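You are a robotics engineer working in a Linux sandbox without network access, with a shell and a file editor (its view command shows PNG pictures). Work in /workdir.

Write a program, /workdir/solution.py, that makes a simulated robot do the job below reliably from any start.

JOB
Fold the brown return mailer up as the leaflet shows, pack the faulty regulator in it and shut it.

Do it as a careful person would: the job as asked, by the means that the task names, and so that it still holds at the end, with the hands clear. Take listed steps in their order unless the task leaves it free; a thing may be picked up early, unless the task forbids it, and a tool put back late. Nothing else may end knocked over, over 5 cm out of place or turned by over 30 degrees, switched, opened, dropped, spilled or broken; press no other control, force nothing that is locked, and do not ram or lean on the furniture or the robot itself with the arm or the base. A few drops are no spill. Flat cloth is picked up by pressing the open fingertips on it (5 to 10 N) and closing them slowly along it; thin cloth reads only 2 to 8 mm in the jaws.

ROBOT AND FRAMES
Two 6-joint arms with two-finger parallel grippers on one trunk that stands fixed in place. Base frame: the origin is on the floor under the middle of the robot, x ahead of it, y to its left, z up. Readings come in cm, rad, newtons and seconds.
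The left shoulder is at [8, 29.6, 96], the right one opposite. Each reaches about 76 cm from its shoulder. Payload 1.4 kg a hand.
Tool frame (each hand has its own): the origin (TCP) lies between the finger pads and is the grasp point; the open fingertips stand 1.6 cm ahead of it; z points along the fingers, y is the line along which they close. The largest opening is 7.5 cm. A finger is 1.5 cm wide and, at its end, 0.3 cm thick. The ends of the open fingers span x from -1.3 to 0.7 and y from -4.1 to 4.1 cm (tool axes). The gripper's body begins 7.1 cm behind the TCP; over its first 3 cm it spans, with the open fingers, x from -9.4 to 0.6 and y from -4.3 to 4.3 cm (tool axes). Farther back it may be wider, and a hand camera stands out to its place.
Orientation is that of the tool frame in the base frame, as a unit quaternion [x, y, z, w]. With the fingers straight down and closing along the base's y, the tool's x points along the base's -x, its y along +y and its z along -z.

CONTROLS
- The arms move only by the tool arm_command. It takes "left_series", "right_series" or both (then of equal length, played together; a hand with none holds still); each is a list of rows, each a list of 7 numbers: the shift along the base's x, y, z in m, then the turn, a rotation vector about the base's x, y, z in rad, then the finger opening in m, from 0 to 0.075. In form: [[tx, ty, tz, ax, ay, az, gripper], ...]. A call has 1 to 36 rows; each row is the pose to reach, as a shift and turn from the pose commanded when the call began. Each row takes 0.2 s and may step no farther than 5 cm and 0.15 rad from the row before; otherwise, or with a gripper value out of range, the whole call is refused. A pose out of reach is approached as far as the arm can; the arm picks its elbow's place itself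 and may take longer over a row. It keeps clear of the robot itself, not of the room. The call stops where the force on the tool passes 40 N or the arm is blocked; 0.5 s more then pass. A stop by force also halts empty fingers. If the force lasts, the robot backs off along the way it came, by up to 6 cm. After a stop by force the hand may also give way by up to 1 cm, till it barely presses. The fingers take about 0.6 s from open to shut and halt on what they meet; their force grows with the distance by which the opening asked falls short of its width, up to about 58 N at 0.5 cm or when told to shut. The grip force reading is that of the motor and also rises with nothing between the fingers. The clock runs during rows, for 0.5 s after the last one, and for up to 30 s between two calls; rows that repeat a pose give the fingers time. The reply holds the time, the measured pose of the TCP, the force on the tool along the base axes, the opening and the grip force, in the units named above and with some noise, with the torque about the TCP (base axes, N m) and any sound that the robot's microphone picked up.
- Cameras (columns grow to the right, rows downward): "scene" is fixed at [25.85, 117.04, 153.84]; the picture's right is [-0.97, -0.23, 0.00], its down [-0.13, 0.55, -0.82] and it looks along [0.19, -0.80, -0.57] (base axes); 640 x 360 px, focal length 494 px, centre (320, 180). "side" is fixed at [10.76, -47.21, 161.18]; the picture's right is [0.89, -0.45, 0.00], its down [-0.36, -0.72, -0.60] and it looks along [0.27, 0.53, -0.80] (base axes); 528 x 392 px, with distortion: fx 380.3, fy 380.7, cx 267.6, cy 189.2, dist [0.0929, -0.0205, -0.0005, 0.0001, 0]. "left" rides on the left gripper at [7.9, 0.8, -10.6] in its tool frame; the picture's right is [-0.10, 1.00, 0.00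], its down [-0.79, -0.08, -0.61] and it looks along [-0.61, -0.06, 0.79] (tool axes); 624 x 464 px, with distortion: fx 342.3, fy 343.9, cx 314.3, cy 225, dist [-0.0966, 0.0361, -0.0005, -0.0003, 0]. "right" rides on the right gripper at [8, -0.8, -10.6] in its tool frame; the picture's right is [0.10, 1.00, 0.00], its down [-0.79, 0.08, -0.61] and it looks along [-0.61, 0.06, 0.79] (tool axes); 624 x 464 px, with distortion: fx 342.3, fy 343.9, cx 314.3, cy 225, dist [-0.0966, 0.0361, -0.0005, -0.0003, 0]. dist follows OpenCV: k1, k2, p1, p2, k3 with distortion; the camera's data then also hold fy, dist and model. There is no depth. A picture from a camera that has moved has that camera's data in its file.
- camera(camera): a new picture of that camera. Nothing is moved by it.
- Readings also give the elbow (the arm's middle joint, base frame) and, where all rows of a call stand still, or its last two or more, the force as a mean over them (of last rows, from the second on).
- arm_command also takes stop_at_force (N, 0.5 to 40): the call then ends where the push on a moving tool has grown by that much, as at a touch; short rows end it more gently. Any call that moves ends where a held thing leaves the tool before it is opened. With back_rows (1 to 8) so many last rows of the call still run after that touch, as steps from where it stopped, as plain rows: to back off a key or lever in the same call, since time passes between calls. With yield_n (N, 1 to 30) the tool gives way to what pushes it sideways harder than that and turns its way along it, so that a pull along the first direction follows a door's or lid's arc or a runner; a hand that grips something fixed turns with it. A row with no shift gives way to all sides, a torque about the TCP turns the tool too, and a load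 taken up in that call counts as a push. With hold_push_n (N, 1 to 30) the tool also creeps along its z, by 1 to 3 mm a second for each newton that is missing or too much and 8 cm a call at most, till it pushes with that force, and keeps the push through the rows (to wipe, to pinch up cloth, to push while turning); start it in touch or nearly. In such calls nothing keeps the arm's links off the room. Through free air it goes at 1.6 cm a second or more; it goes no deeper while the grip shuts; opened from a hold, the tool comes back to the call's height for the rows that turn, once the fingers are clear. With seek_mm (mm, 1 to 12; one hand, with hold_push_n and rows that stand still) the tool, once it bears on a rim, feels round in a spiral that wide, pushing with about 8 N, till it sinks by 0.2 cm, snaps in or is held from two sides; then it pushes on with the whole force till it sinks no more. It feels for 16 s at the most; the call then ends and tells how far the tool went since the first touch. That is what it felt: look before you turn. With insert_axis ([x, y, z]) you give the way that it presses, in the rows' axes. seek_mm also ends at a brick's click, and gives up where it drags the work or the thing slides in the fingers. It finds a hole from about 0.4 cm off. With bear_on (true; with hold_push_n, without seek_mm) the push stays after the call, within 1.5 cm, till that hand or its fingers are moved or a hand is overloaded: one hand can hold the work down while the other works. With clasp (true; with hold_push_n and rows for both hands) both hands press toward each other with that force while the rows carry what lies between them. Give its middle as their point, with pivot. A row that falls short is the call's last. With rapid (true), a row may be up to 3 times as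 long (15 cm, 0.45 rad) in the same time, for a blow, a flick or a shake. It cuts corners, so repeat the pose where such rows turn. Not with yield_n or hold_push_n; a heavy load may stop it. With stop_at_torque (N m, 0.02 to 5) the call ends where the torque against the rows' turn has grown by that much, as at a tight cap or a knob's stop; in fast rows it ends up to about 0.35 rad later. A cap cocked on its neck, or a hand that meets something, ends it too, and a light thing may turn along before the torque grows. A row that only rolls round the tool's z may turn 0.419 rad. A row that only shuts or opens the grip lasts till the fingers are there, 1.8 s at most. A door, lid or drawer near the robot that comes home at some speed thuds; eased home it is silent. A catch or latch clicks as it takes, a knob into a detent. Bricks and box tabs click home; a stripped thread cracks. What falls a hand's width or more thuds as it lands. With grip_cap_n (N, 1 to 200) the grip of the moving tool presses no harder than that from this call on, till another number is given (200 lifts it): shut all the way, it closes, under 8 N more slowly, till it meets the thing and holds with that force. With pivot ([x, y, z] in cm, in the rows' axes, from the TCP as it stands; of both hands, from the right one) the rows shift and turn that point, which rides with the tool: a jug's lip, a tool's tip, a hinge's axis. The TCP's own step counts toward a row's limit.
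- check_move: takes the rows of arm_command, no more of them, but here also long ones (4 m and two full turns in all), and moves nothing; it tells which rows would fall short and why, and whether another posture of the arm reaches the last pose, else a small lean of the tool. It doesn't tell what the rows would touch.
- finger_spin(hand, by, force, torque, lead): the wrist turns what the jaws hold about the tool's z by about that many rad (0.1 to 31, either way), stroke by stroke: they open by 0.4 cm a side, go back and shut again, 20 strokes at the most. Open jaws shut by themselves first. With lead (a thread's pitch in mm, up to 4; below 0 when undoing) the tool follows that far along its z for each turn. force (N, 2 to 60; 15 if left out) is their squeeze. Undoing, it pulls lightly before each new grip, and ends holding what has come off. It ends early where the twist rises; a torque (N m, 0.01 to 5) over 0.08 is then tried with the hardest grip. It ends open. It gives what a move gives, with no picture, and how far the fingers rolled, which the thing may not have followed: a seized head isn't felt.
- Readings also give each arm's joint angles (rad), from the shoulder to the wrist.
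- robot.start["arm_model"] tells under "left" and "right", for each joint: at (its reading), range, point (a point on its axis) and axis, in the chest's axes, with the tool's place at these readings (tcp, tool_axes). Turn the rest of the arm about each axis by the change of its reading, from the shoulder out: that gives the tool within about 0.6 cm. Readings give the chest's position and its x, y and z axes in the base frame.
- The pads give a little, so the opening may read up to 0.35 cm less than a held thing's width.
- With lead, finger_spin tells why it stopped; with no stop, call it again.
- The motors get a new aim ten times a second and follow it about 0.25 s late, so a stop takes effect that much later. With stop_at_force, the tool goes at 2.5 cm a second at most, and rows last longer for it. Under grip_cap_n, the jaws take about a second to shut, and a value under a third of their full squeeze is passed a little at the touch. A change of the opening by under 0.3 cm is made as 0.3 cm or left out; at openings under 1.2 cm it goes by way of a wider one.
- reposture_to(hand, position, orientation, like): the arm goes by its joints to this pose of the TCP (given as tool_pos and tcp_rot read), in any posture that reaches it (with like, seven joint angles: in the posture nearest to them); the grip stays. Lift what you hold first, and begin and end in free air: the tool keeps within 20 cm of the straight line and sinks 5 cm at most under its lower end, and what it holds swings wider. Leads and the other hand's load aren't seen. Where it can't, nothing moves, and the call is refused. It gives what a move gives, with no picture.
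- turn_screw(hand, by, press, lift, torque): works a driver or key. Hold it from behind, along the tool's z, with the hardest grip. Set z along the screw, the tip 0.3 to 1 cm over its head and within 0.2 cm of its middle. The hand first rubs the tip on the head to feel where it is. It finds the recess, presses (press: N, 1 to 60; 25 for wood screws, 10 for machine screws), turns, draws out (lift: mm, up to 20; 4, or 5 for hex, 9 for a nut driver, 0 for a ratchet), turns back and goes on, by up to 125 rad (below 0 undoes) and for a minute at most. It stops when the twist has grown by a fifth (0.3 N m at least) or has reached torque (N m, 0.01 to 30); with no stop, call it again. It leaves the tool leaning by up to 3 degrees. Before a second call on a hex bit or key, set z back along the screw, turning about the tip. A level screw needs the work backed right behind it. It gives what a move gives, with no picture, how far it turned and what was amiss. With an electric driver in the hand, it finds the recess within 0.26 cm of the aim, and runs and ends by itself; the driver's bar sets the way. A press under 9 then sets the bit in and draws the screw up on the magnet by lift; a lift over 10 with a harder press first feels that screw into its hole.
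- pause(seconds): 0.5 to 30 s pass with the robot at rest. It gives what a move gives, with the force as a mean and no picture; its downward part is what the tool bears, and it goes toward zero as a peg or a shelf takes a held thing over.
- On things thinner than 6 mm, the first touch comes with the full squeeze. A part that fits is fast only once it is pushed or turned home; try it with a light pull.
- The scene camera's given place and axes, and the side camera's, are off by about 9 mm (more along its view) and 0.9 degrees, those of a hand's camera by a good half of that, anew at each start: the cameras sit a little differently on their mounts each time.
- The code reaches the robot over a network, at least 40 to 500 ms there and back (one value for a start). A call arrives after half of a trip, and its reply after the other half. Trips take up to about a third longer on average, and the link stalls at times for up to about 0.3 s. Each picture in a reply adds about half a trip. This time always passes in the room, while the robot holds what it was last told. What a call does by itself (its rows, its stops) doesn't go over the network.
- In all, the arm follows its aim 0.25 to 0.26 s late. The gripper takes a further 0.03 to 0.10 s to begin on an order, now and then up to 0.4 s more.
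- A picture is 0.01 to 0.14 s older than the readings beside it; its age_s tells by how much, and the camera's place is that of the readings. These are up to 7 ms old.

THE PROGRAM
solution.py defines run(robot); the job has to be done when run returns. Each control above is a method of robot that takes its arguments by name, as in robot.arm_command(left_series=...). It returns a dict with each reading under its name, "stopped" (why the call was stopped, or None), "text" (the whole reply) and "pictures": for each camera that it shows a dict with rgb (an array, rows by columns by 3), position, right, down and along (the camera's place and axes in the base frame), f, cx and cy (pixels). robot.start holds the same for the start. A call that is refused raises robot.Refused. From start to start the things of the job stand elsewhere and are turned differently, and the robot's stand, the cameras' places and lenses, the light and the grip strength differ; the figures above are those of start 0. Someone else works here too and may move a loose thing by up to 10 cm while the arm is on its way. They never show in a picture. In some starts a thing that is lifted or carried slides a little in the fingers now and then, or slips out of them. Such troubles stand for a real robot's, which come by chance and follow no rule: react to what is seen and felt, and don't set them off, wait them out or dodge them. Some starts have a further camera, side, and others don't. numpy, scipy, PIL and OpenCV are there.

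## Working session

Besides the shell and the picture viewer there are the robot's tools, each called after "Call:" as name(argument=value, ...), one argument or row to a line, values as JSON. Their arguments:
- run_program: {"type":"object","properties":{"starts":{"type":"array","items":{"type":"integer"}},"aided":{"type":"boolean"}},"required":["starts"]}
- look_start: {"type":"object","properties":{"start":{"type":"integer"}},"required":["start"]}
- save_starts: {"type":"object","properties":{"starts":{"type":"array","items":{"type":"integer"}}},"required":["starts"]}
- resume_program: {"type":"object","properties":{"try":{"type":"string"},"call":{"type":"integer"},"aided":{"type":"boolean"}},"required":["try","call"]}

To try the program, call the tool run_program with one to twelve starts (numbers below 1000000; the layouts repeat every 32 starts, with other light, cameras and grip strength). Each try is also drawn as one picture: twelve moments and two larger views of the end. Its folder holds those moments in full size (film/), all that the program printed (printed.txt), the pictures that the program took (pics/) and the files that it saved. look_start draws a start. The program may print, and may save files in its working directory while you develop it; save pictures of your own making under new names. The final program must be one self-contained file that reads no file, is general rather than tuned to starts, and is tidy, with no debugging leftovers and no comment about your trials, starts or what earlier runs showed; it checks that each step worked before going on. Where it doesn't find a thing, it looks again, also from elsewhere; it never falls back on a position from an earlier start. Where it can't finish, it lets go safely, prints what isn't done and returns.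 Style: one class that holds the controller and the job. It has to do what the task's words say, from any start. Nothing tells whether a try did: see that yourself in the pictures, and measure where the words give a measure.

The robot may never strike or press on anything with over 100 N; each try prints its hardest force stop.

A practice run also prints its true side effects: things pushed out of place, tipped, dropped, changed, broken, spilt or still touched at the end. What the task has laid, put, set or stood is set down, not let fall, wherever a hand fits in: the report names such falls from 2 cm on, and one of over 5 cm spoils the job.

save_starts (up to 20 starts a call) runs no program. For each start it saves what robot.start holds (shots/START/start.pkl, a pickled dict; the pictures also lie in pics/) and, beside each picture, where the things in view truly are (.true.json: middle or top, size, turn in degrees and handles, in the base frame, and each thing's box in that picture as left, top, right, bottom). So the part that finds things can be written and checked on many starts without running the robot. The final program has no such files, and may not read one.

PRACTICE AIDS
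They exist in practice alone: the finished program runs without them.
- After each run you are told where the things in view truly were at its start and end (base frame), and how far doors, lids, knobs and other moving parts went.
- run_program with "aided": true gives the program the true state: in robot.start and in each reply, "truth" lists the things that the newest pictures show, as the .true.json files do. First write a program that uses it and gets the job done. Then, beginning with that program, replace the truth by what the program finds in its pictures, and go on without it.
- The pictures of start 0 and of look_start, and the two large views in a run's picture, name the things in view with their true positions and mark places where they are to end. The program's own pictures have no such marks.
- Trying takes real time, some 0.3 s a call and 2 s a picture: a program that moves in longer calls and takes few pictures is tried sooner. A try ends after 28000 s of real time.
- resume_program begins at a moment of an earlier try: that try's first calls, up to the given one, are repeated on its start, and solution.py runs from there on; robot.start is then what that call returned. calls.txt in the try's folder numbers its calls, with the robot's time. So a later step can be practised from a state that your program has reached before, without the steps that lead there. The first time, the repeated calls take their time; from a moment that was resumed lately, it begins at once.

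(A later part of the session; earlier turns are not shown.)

```bash
cd /workdir; cat src/job.py
```

```text
SIDE = {'L': -1, 'R': 1}
WORKER = {'L': 'left', 'R': 'right'}
ATTEMPTS = 4
# Corners of the two shut fingertips.
BLADE = np.array([(-1.5, -0.45, 0.3), (-1.5, 0.45, 0.3), (0.6, -0.45, 0.3), (0.6, 0.45, 0.3), (0.6, 0, 1.6), (-0.8, 0, 1.6)])
OUTLINE = RIM_POINT[~RIM_FOLD][::3, :2]
STAND_SCALE = np.array([1, 1, 15.])
TRAY_HALF, CLEAR_DEPTH = np.array([8, 6.5]), 41
# Swing, pitch, roll and distance of the views that tell how an arm misreads itself.
CALIBRATION_VIEWS = ((0, 10, 0, 36), (35, 15, 15, 26), (-35, 20, -20, 24), (0, 35, 0, 24))
SEARCH_PLACES = ((48, -20), (48, 0), (48, 24), (56, -34), (38, -34), (48, 42), (60, 10))


def finger(side, opening):
    """The end of the pad on this side of the tool."""
    return TIP + (0, side * opening / 2, 0)


def backed_off(pose, by):
    return pose._replace(place=pose.place - by * pose.turn[:, 2], push=np.zeros(3))


def shifted(pose, *by):
    return pose._replace(place=pose.place + by)


def change_of(begin, end):
    """From one stand (x, y, turn) to another, turning the shorter way."""
    return np.r_[end[:2] - begin[:2], rad(wrap(deg(end[2] - begin[2])))]


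class Job:
    # ---- the job

    def do_job(self):
        try:
            self.achieve('finding the blank and the regulator', self.survey)
            self.achieve('laying the blank out', self.lay_out)
            self.achieve('measuring the arms against the blank', lambda: self.calibrate(CALIBRATION_VIEWS))
            self.fold('front', 12, 10, self.peel, 'front')
            self.fold('tuck', 11, 9, self.peel, 'tuck')
            self.fold('back', 80, 70, self.fold_back_wall)
            self.fold('front', 48, 42, self.raise_front_wall)
            for side in 'RL':
                for wall in ('front', 'back'):
                    self.fold(wall + 'ear' + side, 80, 65, self.fold_ear, wall, side)
            for side in 'RL':
                self.achieve('rolling in a side wall', lambda: self.roll_in(side), lambda: self.locked(side),
                             ['outer' + side, 'top' + side, 'inner' + side])
            self.achieve('pressing the side walls home', self.press_ridges)
            self.achieve('packing the regulator', self.pack, self.packed)
            self.fold('tuck', 58, 50, self.fold_tuck)
            for side in 'RL':
                self.fold('wing' + side, 25, 20, self.start_wing, side)
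                self.fold('wing' + side, 86, 78, self.fold_wing, side)
            self.fold('lid', 85, 82, self.shut_lid)
            print('The regulator is packed and the mailer is shut.')
        except Unfinished as task:
            print(f'Not done: {task}, and all that comes after it.')
        self.withdraw()

    def achieve(self, task, work, done=None, creases=()):
        """Work until it is done; after a hitch, get clear and take stock of the mailer and of these creases."""
        upset = False
        print('==', self.stage, task, self.n)  # DEV
        for self.attempt in range(ATTEMPTS):
            try:
                if upset:
                    self.withdraw()
                    self.find_mailer(**{name: self.angle(name) for name in creases})
                    upset = False
                if not (done and done()):
                    work()
                if not done or done():
                    return
                print('   not yet', task, [round(self.angle(name)) for name in creases])  # DEV
            except (Hitch, self.robot.Refused) as hitch:
                print(f'Trouble while {task}: {hitch}')
                self.trouble()  # DEV
                upset = True
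        raise Unfinished(task)

    def fold(self, name, wanted, least, work, *arguments):
        """Work a crease until it rests at the wanted angle; with each attempt a smaller one will do."""
        self.achieve(f'folding the crease "{name}"', lambda: work(*arguments),
                     lambda: self.angle(name) >= np.interp(self.attempt, [0, ATTEMPTS - 1], [wanted, least]), [name])

    def withdraw(self):
        """Let go of everything and park both hands."""
        for hand in sorted(HANDS, key=lambda hand: hand == self.holder):
            for step in (self.release, self.park):
                try:
                    step(hand)
                except (Hitch, self.robot.Refused) as hitch:
                    print(f'Trouble while withdrawing the {hand} hand: {hitch}')

    # ---- the mailer's frame: x along the floor, y toward the lid, z up from the table

    def angle(self, name):
        return deg(self.x[crease(name)])

    def locked(self, side):
        return self.angle('outer' + side) > 78 and self.angle('top' + side) + self.angle('inner' + side) > 155

    def panel(self, name, **angles):
        """Turn and shift from the flat blank to a panel in the mailer's frame, if these creases stood so."""
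        x = self.x.copy()
        x[POSE] = 0, 0, CARD / 2, 0, 0, 0
        for panel, angle in angles.items():
            x[crease(panel)] = rad(angle)
        R, t = panel_frames(x)
        return R[PANEL[name]], t[PANEL[name]]

    def on_panel(self, name, point, **angles):
        R, t = self.panel(name, **angles)
        return R @ point + t

    def placed(self, poses, stand=None):
        """Poses from the mailer's frame into the base frame."""
        x, y, yaw = self.x[STAND] if stand is None else stand
        frame = rotv(yaw * UP)
        return [pose._replace(place=vec(x, y, TABLE) + frame @ pose.place, turn=frame @ pose.turn, push=frame @ pose.push)
                for pose in poses]

    def at(self, *point):
        return vec(*self.x[:2], TABLE) + rotv(self.x[5] * UP) @ point

    def off(self, stand):
        return np.linalg.norm(change_of(self.x[STAND], stand) * STAND_SCALE)

    # ---- finding things

    def survey(self):
        pics = [self.develop(camera, pic) for camera, pic in self.reply['pictures'].items()] if self.attempt == 0 else []
        if pics:
            stand, score = max((self.search(pic, vec(46, 15, 0), 20, 180) for pic in pics), key=lambda found: found[1])
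            print('  start', stand * (1, 1, 57.3), score)  # DEV
            self.expect(STAND, stand, (4, 4, rad(8)))
            for pic in pics:
                self.note_table_edge(pic)
        self.find_mailer()
        self.calibrate(CALIBRATION_VIEWS[:3])
        self.find_regulator()
        self.tray = self.regulator
        corners = stood(self.tray, TRAY_HALF * lattice([-1, 1], [-1, 1]))
        self.obstacles['tray'] = vec(*corners.min(0), TABLE), vec(*corners.max(0), TABLE + 1.4)
        self.obstacles['back of the table'] = vec(self.edge + CLEAR_DEPTH + 3, -60, TABLE), vec(150, 60, TABLE + 26)
        self.park('right')

    def find_mailer(self, **guesses):
        """Look for the mailer, first where it was and then all over the table."""
        for place in [self.at(0, 4, 0)[:2], *SEARCH_PLACES]:
            for hand in HANDS[::1 if place[1] > 0 else -1]:
                try:
                    pic = self.look_from_afar(hand, vec(*place, TABLE + 2), 38)
                except Hitch:
                    continue
                found = self.update(pic, guesses, 14, 40) or self.update(pic, guesses, 24, 180)
                self.compare(hand, guesses)  # DEV
                self.park(hand)
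                if found:
                    return
        raise Hitch('the mailer is not to be seen')

    def calibrate(self, views):
        for hand in HANDS:
            for swing, pitch, roll, distance in views:
                try:
                    pic = self.look_from_afar(hand, self.at(0, 3, 0), distance, swing, pitch, roll)
                except Hitch:
                    continue
                self.seat_camera(hand, pic)
                if self.update(pic, {}, 12, 24, touched=False):
                    self.note_table_edge(pic)
                self.compare(hand, {})  # DEV
            self.park(hand)

    def find_regulator(self):
        """Look for the regulator, first where it was and then all over the table, and again from close above."""
        for place in ([] if self.regulator is None else [self.regulator[:2]]) + list(SEARCH_PLACES):
            hand = 'right' if place[1] < 30 else 'left'
            try:
                pic = self.look_from_afar(hand, vec(*place, TABLE + 2), 36)
                self.note_table_edge(pic)
                found = self.find_label(pic)
                if found is not None:
                    found = self.find_label(self.look_from_afar(hand, vec(*found[:2], LABEL_HEIGHT), 22, pitch=-8))
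            except Hitch:
                continue
            if found is not None:
                self.regulator = found
                self.obstacles['regulator'] = vec(*found[:2] - 4, TABLE), vec(*found[:2] + 4, TABLE + 3.8)
                self.compare_regulator()  # DEV
                return
        raise Hitch('the regulator is not to be seen')

    def overview(self, hand, target=(0, 2, 5), **guesses):
        found = self.update(self.look_from_afar(hand, self.at(*target), 32), guesses, 6, 16)
        self.compare(hand, guesses)  # DEV
        if not found:
            raise Hitch('the mailer is not as expected')

    # ---- common moves

    def approach(self, hand, make, moving=None, pinch=False, **options):
        """Go to the first of the poses and look, again if the mailer has moved; give the commands for the rest."""
        for _ in range(3):
            stand = self.x[STAND]
            self.travel(hand, self.plan(hand, self.placed(make()), moving, pinch)[0], **options)
            self.look(hand)
            if self.off(stand) < 1.5:
                return self.plan(hand, self.placed(make()), moving, pinch)[1:]
        raise Hitch('the mailer keeps moving')

    def park(self, hand):
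        place, heading = (vec(30, 48, 96), 30) if hand == 'left' else (vec(30, -42, 97), -15)
        if np.linalg.norm(self.read(hand)[0] - place) > 4:
            self.travel(hand, (place, down(heading, 15), None))

    def lift_off(self, hand, by=7):
        """Take a pressing hand off the card, opening it so that nothing clings to the fingertips."""
        (p, R), opening = self.read(hand), max(self.opening[hand], 2)
        self.move(hand, (p + 0.3 * UP, R, None), *[(p + 1.6 * UP, R, opening)] * 3, (p + 1.6 * UP - by * R[:, 2], R, opening), step=1.5)

    def release(self, hand):
        """Open the fingers a little and draw them back, if they are at the work."""
        (p, R), width = self.read(hand), self.reply[hand + '_width']
        if self.clearance(hand, self.joints(hand)[None], width)[0] < 2:
            opening = min(max(width + 1.5, 3.2), 7.5)
            self.move(hand, (p, R, None), *[(p, R, opening)] * 3, (p - 8 * R[:, 2], R, opening), step=2, grip_cap_n=200)
        if hand == self.holder:
            self.holder = None
            self.look(hand, front=90 if any(map(self.locked, SIDE)) else 62)

    # ---- where the work is done

    def room(self, stands, points):
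        """For each stand, how far these points of the flat blank keep from the tray and from the back of the table."""
        places = stood(stands, points)
        beyond = np.abs((places - self.tray[:2]) @ rotv(self.tray[2] * UP)[:2, :2]) - TRAY_HALF
        tray = np.linalg.norm(np.maximum(beyond, 0), axis=-1) + np.minimum(beyond.max(-1), 0)
        return np.minimum(tray, self.edge + CLEAR_DEPTH - places[..., 0]).min(-1)

    def first_stand(self):
        """Where the long walls are raised: the lid to the left."""
        y = np.arange(15, 30)
        stands = np.c_[np.full(len(y), max(np.clip(self.edge + 17, 38, 43), self.edge + 10)), y, rad(y - 12)]
        return stands[np.minimum(self.room(stands, OUTLINE), 5).argmax()]

    def second_stand(self):
        """Where the rest is done: the front wall toward the robot, as near the middle as the tray allows."""
        y = np.arange(11, 30)
        x = np.maximum(np.interp(y, [12, 24], [42, 39.5]), self.edge + 7.5)
        stands = np.c_[x, y, rad(-84 - 1.3 * (x - 42))]
        if self.locked('R'):
            room = self.room(stands, OUTLINE[(OUTLINE[:, 1] < 10) & (OUTLINE[:, 0] < 12)])
        else:
            room = self.room(np.linspace(self.first_stand(), stands, 8), OUTLINE[OUTLINE[:, 1] < 6]).min(0)
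        return stands[np.minimum(room, 1.5).argmax()]

    def lay_out(self, within=2.2):
        goal = self.first_stand()
        print('  goal', goal, self.second_stand(), 'edge', self.edge)  # DEV
        for _ in range(16):
            if self.off(goal) < within + self.attempt:
                return
            self.drag(self.next_stroke(goal))
        raise Hitch('the blank does not follow')

    def next_stroke(self, goal):
        """The first leg of the shortest way to the goal that keeps the blank on the table, within reach and clear of things."""
        start = self.x[STAND]
        short = change_of(start, goal)
        changes = np.array([short, short - (0, 0, np.sign(short[2]) * 2 * np.pi)])
        way, share, x, y = lattice([0, 1], np.linspace(0, 1, 5), np.arange(-12, 13, 3), np.arange(-12, 13, 3)).T
        whole = changes[way.astype(int)]
        first = whole * share[:, None] + np.c_[x, y, 0 * x]
        stands = start + np.concatenate([np.linspace(0, first, 8), np.linspace(first, whole, 8)])
        middles = stood(stands, np.array([[0, 4.5]]))[..., 0, :]
        faults = (np.maximum(2 - self.room(stands, OUTLINE), 0) + np.maximum(self.edge + 10 - middles[..., 0], 0)
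                  + np.maximum(np.linalg.norm(middles - (8, 0), axis=-1) - 46, 0) * 0.2)
        lengths = np.linalg.norm(np.array([first, whole - first]) * STAND_SCALE, axis=-1)
        cost = 0.98 * lengths[0] + lengths[1] + 8 * (faults.reshape(2, 8, -1).mean(1) * lengths).sum(0) / 10
        return first[np.where((lengths[0] > 2.5) | (lengths[1] < 0.01), cost, np.inf).argmin()]

    def pressing_pose(self, hand, place, height=0.0, force=0.0):
        """Shut fingers on the flat card, leaning the more the farther it is from the shoulder."""
        out = place - self.arm[hand]['point'][0, :2]
        pitch = np.interp(np.linalg.norm(out), [42, 50, 58], [12, 20, 30])
        return Pose(vec(*place, TABLE + CARD + height), down(deg(np.arctan2(out[1], out[0])), pitch),
                    point=vec(0.6, 0, 1.6), push=-force * UP)

    def finger_paths(self, change):
        """The share of this change that one stroke can make, and the path of each hand's fingertip."""
        stand, spots = self.x[STAND], lattice(np.arange(-20, 21, 1.5), np.arange(-10, 27, 1.5))
        spots = spots[inland(spots) > 1.6]
        for share in (1.4, 1.2, 1, 0.8, 0.65, 0.5, 0.4, 0.3, 0.2, 0.1):
            paths = stood(stand + np.outer(np.linspace(0, share, 10), change), spots)
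            slipped = stood(stand + np.outer(np.linspace(0, share, 10), change) / 2, spots)
            slipped = (slipped - stand[:2]) @ rotv(stand[2] * UP)[:2, :2]
            usable = (inland(slipped).min(0) > 1.2) & (paths[..., 0].min(0) > self.edge + 2)
            reach = [np.linalg.norm(paths - self.arm[hand]['point'][0, :2], axis=-1) for hand in HANDS]
< truncated lines 303-495 >
...')} if wall == 'back' else {}))

    def square_back_wall(self, side):
        """Nudge the back wall upright, with one finger behind the lid's wing."""
        hand, s = WORKER[side], SIDE[side]

        def pose(a, behind=0.0):
            place = self.on_panel('wing' + side, (s * 8.8, 16, -CARD / 2 - behind), back=a)
            return Pose(place, down(90 + s * 90, 60), 6.0, finger(-s, 6.0))

        def poses():
            begin, end = pose(self.angle('back'), 2), pose(88, 2)
            return [backed_off(begin, 8), begin, pose(self.angle('back')), pose(95), end, backed_off(end, 8)]
        way = self.approach(hand, poses, 'back')
        self.move(hand, *way[:-2], step=1.5)
        self.wait(5)
        self.move(hand, *way[-2:], step=2)
        self.look(hand, back=90)

    def tip_up(self, holder, side, angle=7.5):
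        """The holder's command that lifts one side of the mailer."""
        (p, R), s = self.read(holder), SIDE[side]
        pivot = self.at(-s * 9.3, 0, 0)
        turn = rotv(-s * rad(angle) * (self.at(0, 1, 0) - self.at(0, 0, 0)))
        return pivot + turn @ (p - pivot) + 0.3 * UP, turn @ R, None

    def roll_in(self, side):
        """Get under a side, raise it, roll its inner wall over the ears and slide that down till the tabs click."""
        hand, holder, s = WORKER[side], other_hand(WORKER[side]), SIDE[side]
        outer, top, inner = (name + side for name in ('outer', 'top', 'inner'))

        def pose(a, bend, opening=0.0, force=3.0, behind=0.0, reach=3.0):
            R, t = self.panel(inner, **{outer: a, top: max(bend - 20, 0) / 2, inner: bend - max(bend - 20, 0) / 2})
            place = R @ (s * (15.305 + reach), -1.3, -CARD / 2 - behind) + t
            lean = np.interp(a + bend, [50, 110, 180, 225], [48, 22, 18, 0])
            return Pose(np.maximum(place, (-99, -99, 1.2)), down(90, 24, s * lean), opening, finger(s, opening), force * R[:, 2])

        def poses():
            rest, bend = self.angle(outer), np.clip(self.angle(top) + self.angle(inner), 0, 120)
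            way = [pose(a, bend + 7 * min(a / 15, 1), np.interp(a, [50, 90], [0, 3]), 1.5, np.interp(a, [0, 30], [1.5, 0.3]), np.interp(a, [20, 60], [4, 3]))
                   for a in np.linspace(np.clip(rest, 12, 85), 90, 15)]
            if rest < 15:
                begin = Pose(self.on_panel(inner, (s * 22, -1.3, 0)) * (1, 1, 0) + 1.2 * UP, down(90, 24, s * 48))
                way[:0] = [shifted(begin, 0, 0, 4), begin, shifted(begin, -s * 2.7, 0, 0)]
            else:
                begin = pose(min(rest, 85), bend, way[0].opening, 0, 2)
                way[:0] = [backed_off(begin, 5), begin]
            way += [pose(90, b, np.interp(b, [20, 60], [3, 4.2]), 4, 0.2, np.interp(b, [90, 135], [3, 3.8]))
                    for b in np.linspace(max(bend + 10, 35), 135, 11)]
            way += [Pose(vec(s * (9.5 - opening / 2), -1.3, height), down(90, 24, 0), opening)
                    for opening, height in ((3.7, 2.2), (3.2, 1.5), (2.7, 1.1), (2.3, 1.1), (1.9, 1.2), (1.5, 1.3), (1.5, 2.2))]
            return way + [Pose(vec(s * 9, -1.3, height), down(90, 24, 0), 0.75, push=-force * UP) for height, force in ((2.2, 0), (2.2, 12), (1.2, 12))]
        self.hold_front(holder)
        if not any(map(self.locked, SIDE)):
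            self.square_back_wall(side)
        *way, pinch, press, slide = self.approach(hand, poses, outer)
        if self.angle(outer) < 15:
            held = *self.aim[holder], None
            self.go({holder: [self.tip_up(holder, side)], hand: [way.pop(0)]}, step=1)
            self.move(hand, way.pop(0), step=1)
            self.move(holder, held, step=0.5)
        self.clicks = 0
        self.move(hand, *way)
        self.peek(hand)  # DEV
        for name in (outer, top, inner):
            self.expect(crease(name), rad(90), rad(5))
        self.move(hand, *[pinch] * 3)
        self.move(hand, press, slide, slide, step=0.15)
        self.peek(hand)  # DEV
        if not self.clicks:
            self.release(holder)
            self.peek(hand)  # DEV
        if not self.clicks:
            self.move(hand, (*pinch[:2], 1.5), (*pinch[:2], 1.5), *[pinch] * 3)
            self.move(hand, press, slide, (slide[0] - 0.5 * UP, *slide[1:]), step=0.15)
            self.peek(hand)  # DEV
        self.release(hand)
        self.overview(hand, (s * 6, 0, 3), **{outer: 90, top: 85, inner: 95})

    def press_ridges(self):
        """Flatten the tops of the side walls, so that the lid lies on them."""
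        for side in 'RL':
            hand, touch = WORKER[side], Pose(vec(SIDE[side] * 8.75, 0, 5.6), down(90, 24, 0), push=-3 * UP)
            for each in HANDS:
                self.release(each)
            self.park(other_hand(hand))
            poses = [backed_off(touch, 5), backed_off(touch, 1), touch, touch, *[touch._replace(push=-18 * UP)] * 3]
            self.move(hand, *self.approach(hand, lambda: poses, 'outer' + side), step=0.6)
            self.wait(10)
            self.lift_off(hand)

    # ---- packing

    def regulator_in_mailer(self):
        x, y, turn = change_of(self.x[STAND], self.regulator)
        return np.r_[vec(x, y) @ rotv(self.x[5] * UP)[:2, :2], wrap(2 * deg(turn)) / 2]

    def packed(self):
        return (np.abs(self.regulator_in_mailer() - (0, 0.7, 0)) < (1.8, 1.9, 35)).all()

    def regulator_grips(self, hand):
        """Poses for taking the regulator across its round body and for setting it down, chosen for their reach."""
        def rating(grips):
            take, put = grips
            poses = [take, backed_off(take, 6), *self.placed([put, shifted(put, 0, -1, 6.5)])]
            q, margin = self.inverse(hand, np.array([p.place - p.turn @ TIP for p in poses]), np.array([p.turn for p in poses]))
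            return min(margin.min(), 0.4) + 0.1 * min(self.clearance(hand, q[2:], 6.5, FINGER_ENDS).min(), 1.5) - abs(put.turn[0, 1]) / 7
        return max(((Pose(vec(*self.regulator[:2], TABLE + 1.3), down(deg(self.regulator[2]) + turned + skew, pitch), 7.5),
                     Pose(vec(0, 0.3, 1.17), down(180 + skew, pitch)))
                    for turned, skew, pitch in lattice([0, 180], [-25, -12, 0, 12, 25], [20, 28, 36])), key=rating)

    def pack(self, hand='right'):
        self.park(other_hand(hand))
        self.overview(hand)
        self.find_regulator()
        if self.packed():
            return
        for _ in range(3):
            take, put = self.regulator_grips(hand)
            self.travel(hand, self.plan(hand, [shifted(take, 0, 0, 8)], None, True)[0])
            found = self.find_label(self.picture(hand))
            print('   label', found, self.regulator)  # DEV
            if found is not None and np.linalg.norm(found[:2] - self.regulator[:2]) < 1.2:
                break
            self.find_regulator()
        else:
            raise Hitch('the regulator keeps moving')
        del self.obstacles['regulator']
        over = shifted(put, 0, -1.3, 6.5)
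        outside = [over._replace(place=vec(17, -1.3, height)) for height in (4.3, 7.7)] + [over]
        inside = (np.abs(self.regulator_in_mailer()[:2]) < (9, 5.6)).all()
        poses = [shifted(take, 0, 0, height) for height in (3, 0)] + [shifted(take, 0, 0, 1 if inside else 3)._replace(opening=0)]
        poses += self.placed(([] if inside else outside) + [shifted(put, 0, 0, 2), put._replace(push=-4 * UP), over])
        near, at, *way, laid, clear = self.plan(hand, poses, None, True)
        self.move(hand, near, at, at, step=1.5)
        self.move(hand, *[(None, None, 0)] * 4)
        print('   grip', self.reply[hand + '_width'])  # DEV
        if not 4.5 < self.reply[hand + '_width'] < 5.6:
            raise Hitch('the fingers did not take the regulator by its body')
        self.move(hand, *way, carrying=True, step=2.5, turn=0.1)
        self.peek(hand)  # DEV
        self.move(hand, laid, laid, step=0.6, carrying=True)
        p, R = self.read(hand)
        self.move(hand, *[(p, R, 6.6)] * 4, (p + 2 * UP, R, 6.6), (*clear[:2], 6.6), step=1.5)
        self.regulator = self.x[STAND]
        self.find_regulator()
        del self.obstacles['regulator']

    # ---- the lid

    def flap_grip(self, side, name, point, pitch, a, out=0.0, opening=0.0):
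        """One of the lid's flaps between the fingers, which come from the side."""
        s, (R, t) = SIDE[side], self.panel(name, **{name: a})
        turn = R @ self.panel(name, back=90, lid=0, **{name: 0})[0].T @ down(90 + s * 90, pitch)
        return backed_off(Pose(R @ (s * point[0], point[1], 0) + t, turn, opening), out)

    def fold_tuck(self, side='R', turned=84):
        """Turn the flap in a pinch as far as the wrist goes, then press it on with the outer finger."""
        hand, s, peak = WORKER[side], SIDE[side], 122 + 4 * self.attempt

        def grip(*where):
            return self.flap_grip(side, 'tuck', (4.5, 24.7), 80, *where)

        def press(a, opening=3.2, force=0.0):
            R, t = self.panel('tuck', tuck=a)
            return Pose(R @ (s * 5.5, 24.8, -CARD / 2) + t, grip(turned).turn, opening, vec(0.7, -s * opening / 2, 0.6), force * R[:, 2])

        def poses():
            rest = min(self.angle('tuck'), turned)
            way = [grip(rest, out, opening) for out, opening in ((8, 4), (4, 4), (0, 4), (0, 0), (0, 0), (0, 0))]
            way += [grip(a)._replace(push=vec(0, 2, -2)) for a in np.linspace(rest + 8, turned, 8)]
            way += [press(turned + 2 * opening, opening, 8) for opening in np.linspace(1.2, 3.2, 5)]
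            way += [press(a, force=8) for a in np.linspace(turned + 12, peak, 6)]
            return way + [press(108, force=5), press(90, force=3), press(60), backed_off(press(60), 6)]
        self.hold_front(other_hand(hand), 45)
        way = self.approach(hand, poses, 'lid', True)
        self.move(hand, *way[:5], step=2)
        self.check_pinch(hand)
        self.move(hand, *way[5:-4], step=2)
        self.insist(hand, *self.placed([press(peak)]))
        self.wait(8)
        self.peek(hand)  # DEV
        self.move(hand, *way[-4:], step=2)
        self.look(hand, tuck=68, lid=self.angle('lid'))

    def start_wing(self, side, peak=72):
        hand, name = WORKER[side], 'wing' + side

        def grip(*where):
            return self.flap_grip(side, name, (10.0, 16.6), 60, *where)

        def poses():
            rest = max(self.angle(name), 15)
            way = [grip(rest, out, opening) for out, opening in ((8, 4.5), (4, 4.5), (0, 4.5), (0, 0), (0, 0), (0, 0))]
            way += [grip(a) for a in np.r_[np.linspace(rest, peak, 8), np.linspace(peak, 38, 5)]]
            return way + [grip(38, 0, 3)] * 3 + [grip(38, 6, 3)]
        self.hold_front(other_hand(hand), 35)
        way = self.approach(hand, poses, 'lid', True)
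        self.move(hand, *way[:5], step=2)
        self.check_pinch(hand)
        self.move(hand, *way[5:], step=2)
        self.look(hand, **{name: 35}, lid=self.angle('lid'))

    def fold_wing(self, side):
        """Slide the open fingers over wing and lid from the side, so that one finger backs the lid."""
        hand, s, name, peak = WORKER[side], SIDE[side], 'wing' + side, 148 + 4 * self.attempt
        turn = down(90 + s * 80, 70)

        def pose(a, behind=0.0, slack=0.0, force=0.0):
            R, t = self.panel(name, **{name: a})
            lid, origin = self.panel('lid')
            place = R @ (s * np.interp(a, [90, 150], [11.2, 11.5]), 16.0, -CARD / 2 - behind) + t
            opening = min((place - origin) @ lid[:, 2] + CARD / 2 + slack, 7.5)
            return Pose(place, turn, opening, vec(0.3, s * opening / 2, 1.6), force * R[:, 2] * (1, a < 90, 1))

        def poses():
            rest = self.angle(name)
            begin, end = pose(rest, 0.8, 2.5), pose(75, 0, 1.5)
            way = [backed_off(begin, 5), begin]
            way += [pose(a, 0, np.interp(a, [45, 90, 105], [2, 0.7, 0]), np.interp(a - rest, [0, 35], [2, 7])) for a in np.linspace(rest, peak, 16)]
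            return way + [pose(130, 0, 0.4), pose(105, 0, 1), end, backed_off(end, 6)]
        self.hold_front(other_hand(hand), 35)
        way = self.approach(hand, poses, 'lid')
        self.move(hand, *way[:-4])
        self.wait(10)
        self.peek(hand)  # DEV
        self.move(hand, *way[-4:])
        self.look(hand, **{name: 90}, lid=self.angle('lid'))

    def back_stop(self, side):
        """Set the fingers on the table behind the mailer, to keep it from sliding."""
        hand, s = WORKER[side], SIDE[side]
        touch = Pose(vec(s * 5.5, 6.5, 0), down(90 + s * 5, 3, s * 48), push=-4 * UP)
        away = shifted(touch, 0, 1, 1)._replace(push=0 * UP)
        way = self.approach(hand, lambda: [backed_off(away, 8), away, touch, touch, touch._replace(push=-22 * UP)], 'back')
        self.move(hand, *way, step=1)

    def shut_lid(self, side='L', x=4.5):
        """Swing the lid down, one finger on it and the other guiding the tuck in behind the front wall."""
        hand, s = WORKER[side], SIDE[side]

        def pose(lid, tuck, lean, slack=0.0, above=0.0):
            turn = down(90 + s * 90, 20, -s * lean)
            R, t = self.panel('lid', lid=lid)
            front, closing = self.on_panel('tuck', (x, 25.1, -CARD / 2), lid=lid, tuck=tuck), -s * turn[:, 1]
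            opening = min(((R @ (x, 21.92, -CARD / 2) + t - front) @ R[:, 2]) / (closing @ R[:, 2]) + slack, 7.5)
            return Pose(front + above * UP, turn, opening, finger(s, opening))

        def on_lid(a, lean, force):
            return Pose(self.on_panel('lid', (x, 19.6, -CARD / 2), lid=a), down(90 + s * 90, 20, -s * lean), 5.0, finger(-s, 5.0), -force * UP)

        def poses():
            lid, tuck = self.angle('lid'), self.angle('tuck')
            way = [pose(lid, tuck, 0, 1.5, 4), pose(lid, tuck, 0, 1.5), pose(lid + 3, 82, 0, 1.2), pose(lid + 6, 92, 0, 0.8)]
            way += [pose(a, np.interp(a, [6, 30, 55, 67, 74], [92, 102, 113, 113, 106]), np.interp(a, [0, 30, 67], [0, 5, 38]),
                         np.interp(a, [6, 20], [0.8, 0])) for a in np.linspace(lid + 10, 74, 17)]
            if lid > 66:
                way = [shifted(on_lid(lid, 30, 0), 0, 0, 5)]
            return way + [on_lid(*step) for step in ((75, 30, 2), (78, 20, 4), (82, 10, 5), (86, 3, 6), (90, 0, 8), (91, 0, 12))]
        self.withdraw()
        self.back_stop('R' if side == 'L' else 'L')
        way = self.approach(hand, poses, 'lid')
        self.move(hand, *way[:-9], step=1.5); self.peek(hand); self.move(hand, *way[-9:-6], step=1.5); self.peek(hand); way = way[-6:]  # DEV
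        self.move(hand, *way, step=1.5)
        self.wait(10)
        self.peek(hand)  # DEV
        self.expect(crease('lid'), rad(90), rad(3))
        self.expect(crease('tuck'), rad(90), rad(1))
        for each in (hand, other_hand(hand)):
            self.lift_off(each)
        self.park(other_hand(hand))
        self.wait(10)
        self.overview(hand, lid=90)
```

```bash
cd /workdir; sed -n 300,498p src/job.py
```

```text
            slipped = (slipped - stand[:2]) @ rotv(stand[2] * UP)[:2, :2]
            usable = (inland(slipped).min(0) > 1.2) & (paths[..., 0].min(0) > self.edge + 2)
            reach = [np.linalg.norm(paths - self.arm[hand]['point'][0, :2], axis=-1) for hand in HANDS]
            left, right = (np.flatnonzero(usable & (far.max(0) < 57) & (far.min(0) > 27)) for far in reach)
            apart = np.linalg.norm(spots[left, None] - spots[right], axis=-1)
            abreast = (paths[..., 1][:, left, None] - paths[..., 1][:, None, right]).min(0)
            score = np.minimum(apart, 24) + 0.2 * np.minimum(abreast, 20) - 0.1 * (reach[0].max(0)[left, None] + reach[1].max(0)[right])
            score[(apart < 17) | (abreast < 10)] = -np.inf
            if score.size and np.isfinite(score.max()):
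                i, j = np.unravel_index(score.argmax(), score.shape)
                return change * share, {'left': paths[:, left[i]], 'right': paths[:, right[j]]}
        middle = self.at(0, 4.5, 0)[:2]
        change = np.r_[5 * unit((self.edge + 10, 10) - middle), 0]
        return change, {'left' if middle[1] > 0 else 'right': np.linspace(middle, middle + change[:2], 10)}

    def drag(self, change, force=7):
        """One stroke with fingertips pressed on the blank, which follows about two thirds of the way."""
        stand, (change, paths), ways = self.x[STAND], self.finger_paths(change), {}
        print('  drag', change * (1, 1, 57.3), *(path[0] for path in paths.values()))  # DEV
        for hand in HANDS:
            self.park(hand) if hand not in paths or self.clearance(hand, self.joints(hand)[None], 7.5)[0] < 30 else None
        for hand, path in paths.items():
            poses = [self.pressing_pose(hand, path[0], height, push) for height, push in ((5, 0), (0.8, 0), (0, 4), (0, force))]
            poses += [self.pressing_pose(hand, place, 0, force) for place in path[1:]]
            above, *ways[hand] = self.plan(hand, poses + [self.pressing_pose(hand, path[-1], height) for height in (0.8, 5)], 'floor')
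            self.travel(hand, above)
        self.look(hand)
        if self.off(stand) > 1.5:
            return
        self.go({hand: way[:-2] for hand, way in ways.items()}, step=1.5)
        self.go({hand: [way[-2], *[(*way[-2][:2], 2)] * 3, (*way[-1][:2], 2)] for hand, way in ways.items()}, step=2)
        self.expect(STAND, stand + 0.67 * change, (2, 2, rad(8)))
        for hand in HANDS:
            self.park(hand)
        self.overview('left', (0, 4, 0))

    # ---- front and back walls

    def peel(self, name, upto=48):
        """Pin the card just inside a crease with one finger and curl the panel up with the other."""
        hinge, s, length = (vec(-3.5, -5.645, CARD), -1, 5.3) if name == 'front' else (vec(-3, 21.92, CARD), 1, 4.7)
        hand, outward, wide = 'left', vec(0, s, 0), length + 1.9
        squeeze, press = 12 + self.attempt, 26 + 2 * self.attempt

        def pose(roll, opening, height=0.0, push=0 * UP, span=length + 1):
            return Pose(hinge - outward + height * UP, down(0, 12, s * roll), opening, vec(0.5, -s * (span / 2 + 0.1), 1.6), push)
        poses = [pose(-3, wide, 3, span=wide), pose(-3.5, wide, 0, -5 * UP, wide), pose(-3.5, wide, 0, -press * UP)]
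        poses += [pose(roll, length - 0.4, 0, -press * UP - (squeeze - 9) * outward * (roll >= 0))
                  for roll in np.r_[-3.5, 0, 2, 4, np.linspace(8, upto, 8)]]
        poses += [pose(upto, 7.5, 0, -5 * UP, 7.5), pose(upto, 7.5, 1, span=7.5), pose(upto / 2, 7.5, 7, span=7.5)]
        self.lay_out(6)
        touch, pin, pinch, *way = self.approach(hand, lambda: poses, name, grip_cap_n=squeeze)
        self.move(hand, touch, touch, pin, step=0.6)
        self.move(hand, *[pinch] * 6)
        self.move(hand, *way[:-3], *[way[-4]] * 5)
        self.peek(hand)  # DEV
        self.move(hand, *way[-3:], step=1.5, grip_cap_n=200)
        self.look(hand, **{name: 18})

    def pin_floor(self, hand, place, turn, force=18):
        touch = Pose(vec(*place, CARD), turn, push=-4 * UP)
        above, *way = self.approach(hand, lambda: [backed_off(touch, 8), backed_off(touch, 1), touch, touch, touch._replace(push=-force * UP)])
        self.move(hand, above, step=2)
        self.move(hand, *way, step=0.6)

    def fold_back_wall(self):
        """Get under the tuck, swing lid and wall up and over, and keep them there while the crease sets."""
        worker, holder = HANDS

        def pose(a, y=10.1, lean=55, force=0.0):
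            panel = 'tuck' if y > 21.92 else 'lid' if y > 10.965 else 'back'
            R, t = self.panel(panel, back=a, lid=min(a, np.interp(y, [11, 24], [0, 12])))
            return Pose(R @ (-3, y, -np.interp(a, [120, 170], [0.5, 0.2])) + t, down(0, 15, -lean), push=force * R[:, 2])

        def poses():
            rest = self.angle('back')
            way = [pose(a, 5.645 + np.interp(a, [0, 40, 65, 115], [19.6, 18.3, 18, 4.5]), np.interp(a, [50, 70, 110, 150], [45, 55, 50, 30]),
                        np.interp(a, [60, 115, 150], [0, 5, 10])) for a in np.arange(6, 157, 5) if a > min(rest, 90) - 12]
            if rest < 15:
                edge = self.on_panel('tuck', (-3, 26.6, 0))[1]
                way[:0] = [Pose(vec(-3, edge + ahead, height), down(0, 15, -45)) for ahead, height in ((3, 5), (1.2, 1.3), (-0.3, 0.5))]
            else:
                way[:0] = [shifted(way[0], 0, 5, 0)]
            way += [pose(a, lean=lean) for a, lean in ((148, 33), (138, 39), (125, 45), (110, 52), (95, 55), (80, 55))]
            return way + [Pose(vec(-3, 14, 6), down(0, 15, -55))]
        if self.angle('back') < 15:
            self.lay_out(6)
        self.approach(worker, poses, 'back')
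        stand = self.x[STAND]
        self.pin_floor(holder, (-1, -4), down(0, 20, 55))
        if self.off(stand) > 2:
            raise Hitch('the mailer has moved')
        way = self.plan(worker, self.placed(poses()), 'back')[1:]
        self.move(worker, *way[:-7])
        self.wait(25)
        self.peek(worker)  # DEV
        self.move(worker, *way[-7:])
        self.expect(crease('back'), rad(89), rad(5))
        self.lift_off(holder)
        self.park(holder)
        self.overview(worker, (0, 3, 8), back=89, lid=0, tuck=self.angle('tuck'), backearL=-30, backearR=-30)

    def front_grip(self, hand, a, pitch, reach=2.0, opening=0.0, press=0.0):
        """The front wall between the fingers, the hand leaning to its own side."""
        s = -1 if hand == 'left' else 1
        R, t = self.panel('front', front=a)
        turn = R @ self.panel('front', front=90)[0].T @ down(90 + s * 90, pitch)
        return Pose(R @ (s * 3.5, -5.645 - reach, 0) + t, turn, opening, push=-press * UP)

    def check_pinch(self, hand):
        print('   pinch', self.reply[hand + '_width'])  # DEV
        if not 0.08 < self.reply[hand + '_width'] < 0.6:
            raise Hitch('the fingers did not take the card')

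    def raise_front_wall(self, hand='right'):
        """Slide one finger under the front wall, pinch it and turn it past upright."""
        def pose(a, reach=2.3, opening=0.0, press=0.0):
            return self.front_grip('left', a, 32, reach, opening, press)

        def poses():
            begin = pose(40, opening=4)
            if self.angle('front') < 28:
                low = begin._replace(place=vec(-3.5, -9.0, 0.35), point=finger(-1, 4))
                way = [shifted(low, 0, -3.5, 4), shifted(low, 0, -3, 0), low]
                way += [Pose(low.place + (begin.place - low.place) * k, low.turn, 4 - 4 * k, finger(-1, 4 - 4 * k)) for k in np.linspace(0.2, 1, 5)]
            else:
                way = [pose(40, 9, 4), begin]
            way += [pose(40)] * 3 + [pose(a, press=5) for a in np.linspace(45, 102, 9)]
            return way + [pose(a) for a in (90, 75, 62)] + [pose(62, opening=3.5)] * 3 + [pose(62, 9, 3.5)]
        self.park(other_hand(hand))
        way = self.approach(hand, poses, 'front', True)
        self.move(hand, *way[:-16], step=1.5)
        self.check_pinch(hand)
        self.move(hand, *way[-16:-7], step=1.5)
        self.wait(8)
        self.peek(hand)  # DEV
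        self.move(hand, *way[-7:], step=1.5)
        self.look(hand, front=57)

    def hold_front(self, hand, pitch=25):
        """Pinch the front wall, set it upright and press the mailer on the table at its second stand."""
        if self.holder == hand:
            return
        self.release(other_hand(hand))
        self.park(other_hand(hand))
        goal = self.second_stand()

        def poses():
            rest, wide = max(self.angle('front'), 62), np.interp(self.angle('front'), [62, 85], [4, 3.2])
            way = [self.front_grip(hand, rest, pitch, *grip) for grip in ((10, wide), (6, wide), (2, wide), (2, 0), (2, 0), (2, 0))]
            way += [self.front_grip(hand, a, pitch, press=press) for a, press in zip(np.linspace(rest, 91, 5), np.linspace(4, 14, 5))]
            if self.off(goal) < 3:
                return way
            change, held = change_of(self.x[STAND], goal), self.front_grip(hand, 91, pitch)
            change[:2] = change[:2] @ rotv(self.x[5] * UP)[:2, :2]
            lifted = [self.placed([shifted(held, 0, 0, 0.8)], share * change)[0] for share in np.linspace(0, 1, 14)]
            return way[:-2] + [shifted(pose, 0, 0, -TABLE) for pose in lifted + self.placed([held, way[-1]], change)]
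        way = self.approach(hand, poses, 'front' if self.off(goal) < 3 else 'floor', True)
        self.move(hand, *way[:5], step=1.5)
        self.check_pinch(hand)
        self.holder = hand
        if self.off(goal) >= 3:
            self.expect(STAND, goal, (0.7, 0.7, rad(3)))
        self.expect(crease('front'), rad(91), rad(2))
        self.move(hand, *way[5:], step=1.5, turn=0.08, carrying=True)
        self.overview(other_hand(hand))

    # ---- ears and side walls

    def fold_ear(self, wall, side):
        hand, s, name = WORKER[side], SIDE[side], wall + 'ear' + side

        def pose(a, behind=0.0):
            R, t = self.panel(name, **{name: a})
            if wall == 'front':
                turn = down(90, 20, s * np.interp(a, [30, 120], [40, 30]))
            else:
                turn = down(90 - s * np.interp(a, [0, 90], [0, 25]), np.interp(a, [-30, 20, 110, 145], [5, 5, 3, 15]), s * 54)
            offset = ((BLADE - TIP) @ turn.T @ R[:, 2]).max() + CARD / 2 + behind
            return Pose(R @ (s * 12.7, -7.7 if wall == 'front' else 7.7, -offset) + t, turn, push=2 * R[:, 2])

        def poses():
            rest = self.angle(name)
            begin, end = pose(rest, 1.5), pose(70)
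            if wall == 'back' and rest < 20:
                begin = pose(rest)._replace(place=self.on_panel(name, (s * 14.1, 7.7, 0)) + (-1.5 * s, 2, 0))
                rest = max(rest, 0)
            way = map(pose, np.linspace(rest, 152 + 3 * self.attempt, 14))
            return [backed_off(begin, 4), begin, *way, pose(115), pose(90), end, backed_off(end, 6)]
        self.hold_front(other_hand(hand))
        way = self.approach(hand, poses, name)
        self.move(hand, *way[:-4])
        self.wait(8)
        self.peek(hand)  # DEV
        self.move(hand, *way[-4:])
        self.look(hand, **{name: 90}, **({'back': self.angle('back')} if wall == 'back' else {}))

    def square_back_wall(self, side):
        """Nudge the back wall upright, with one finger behind the lid's wing."""
```

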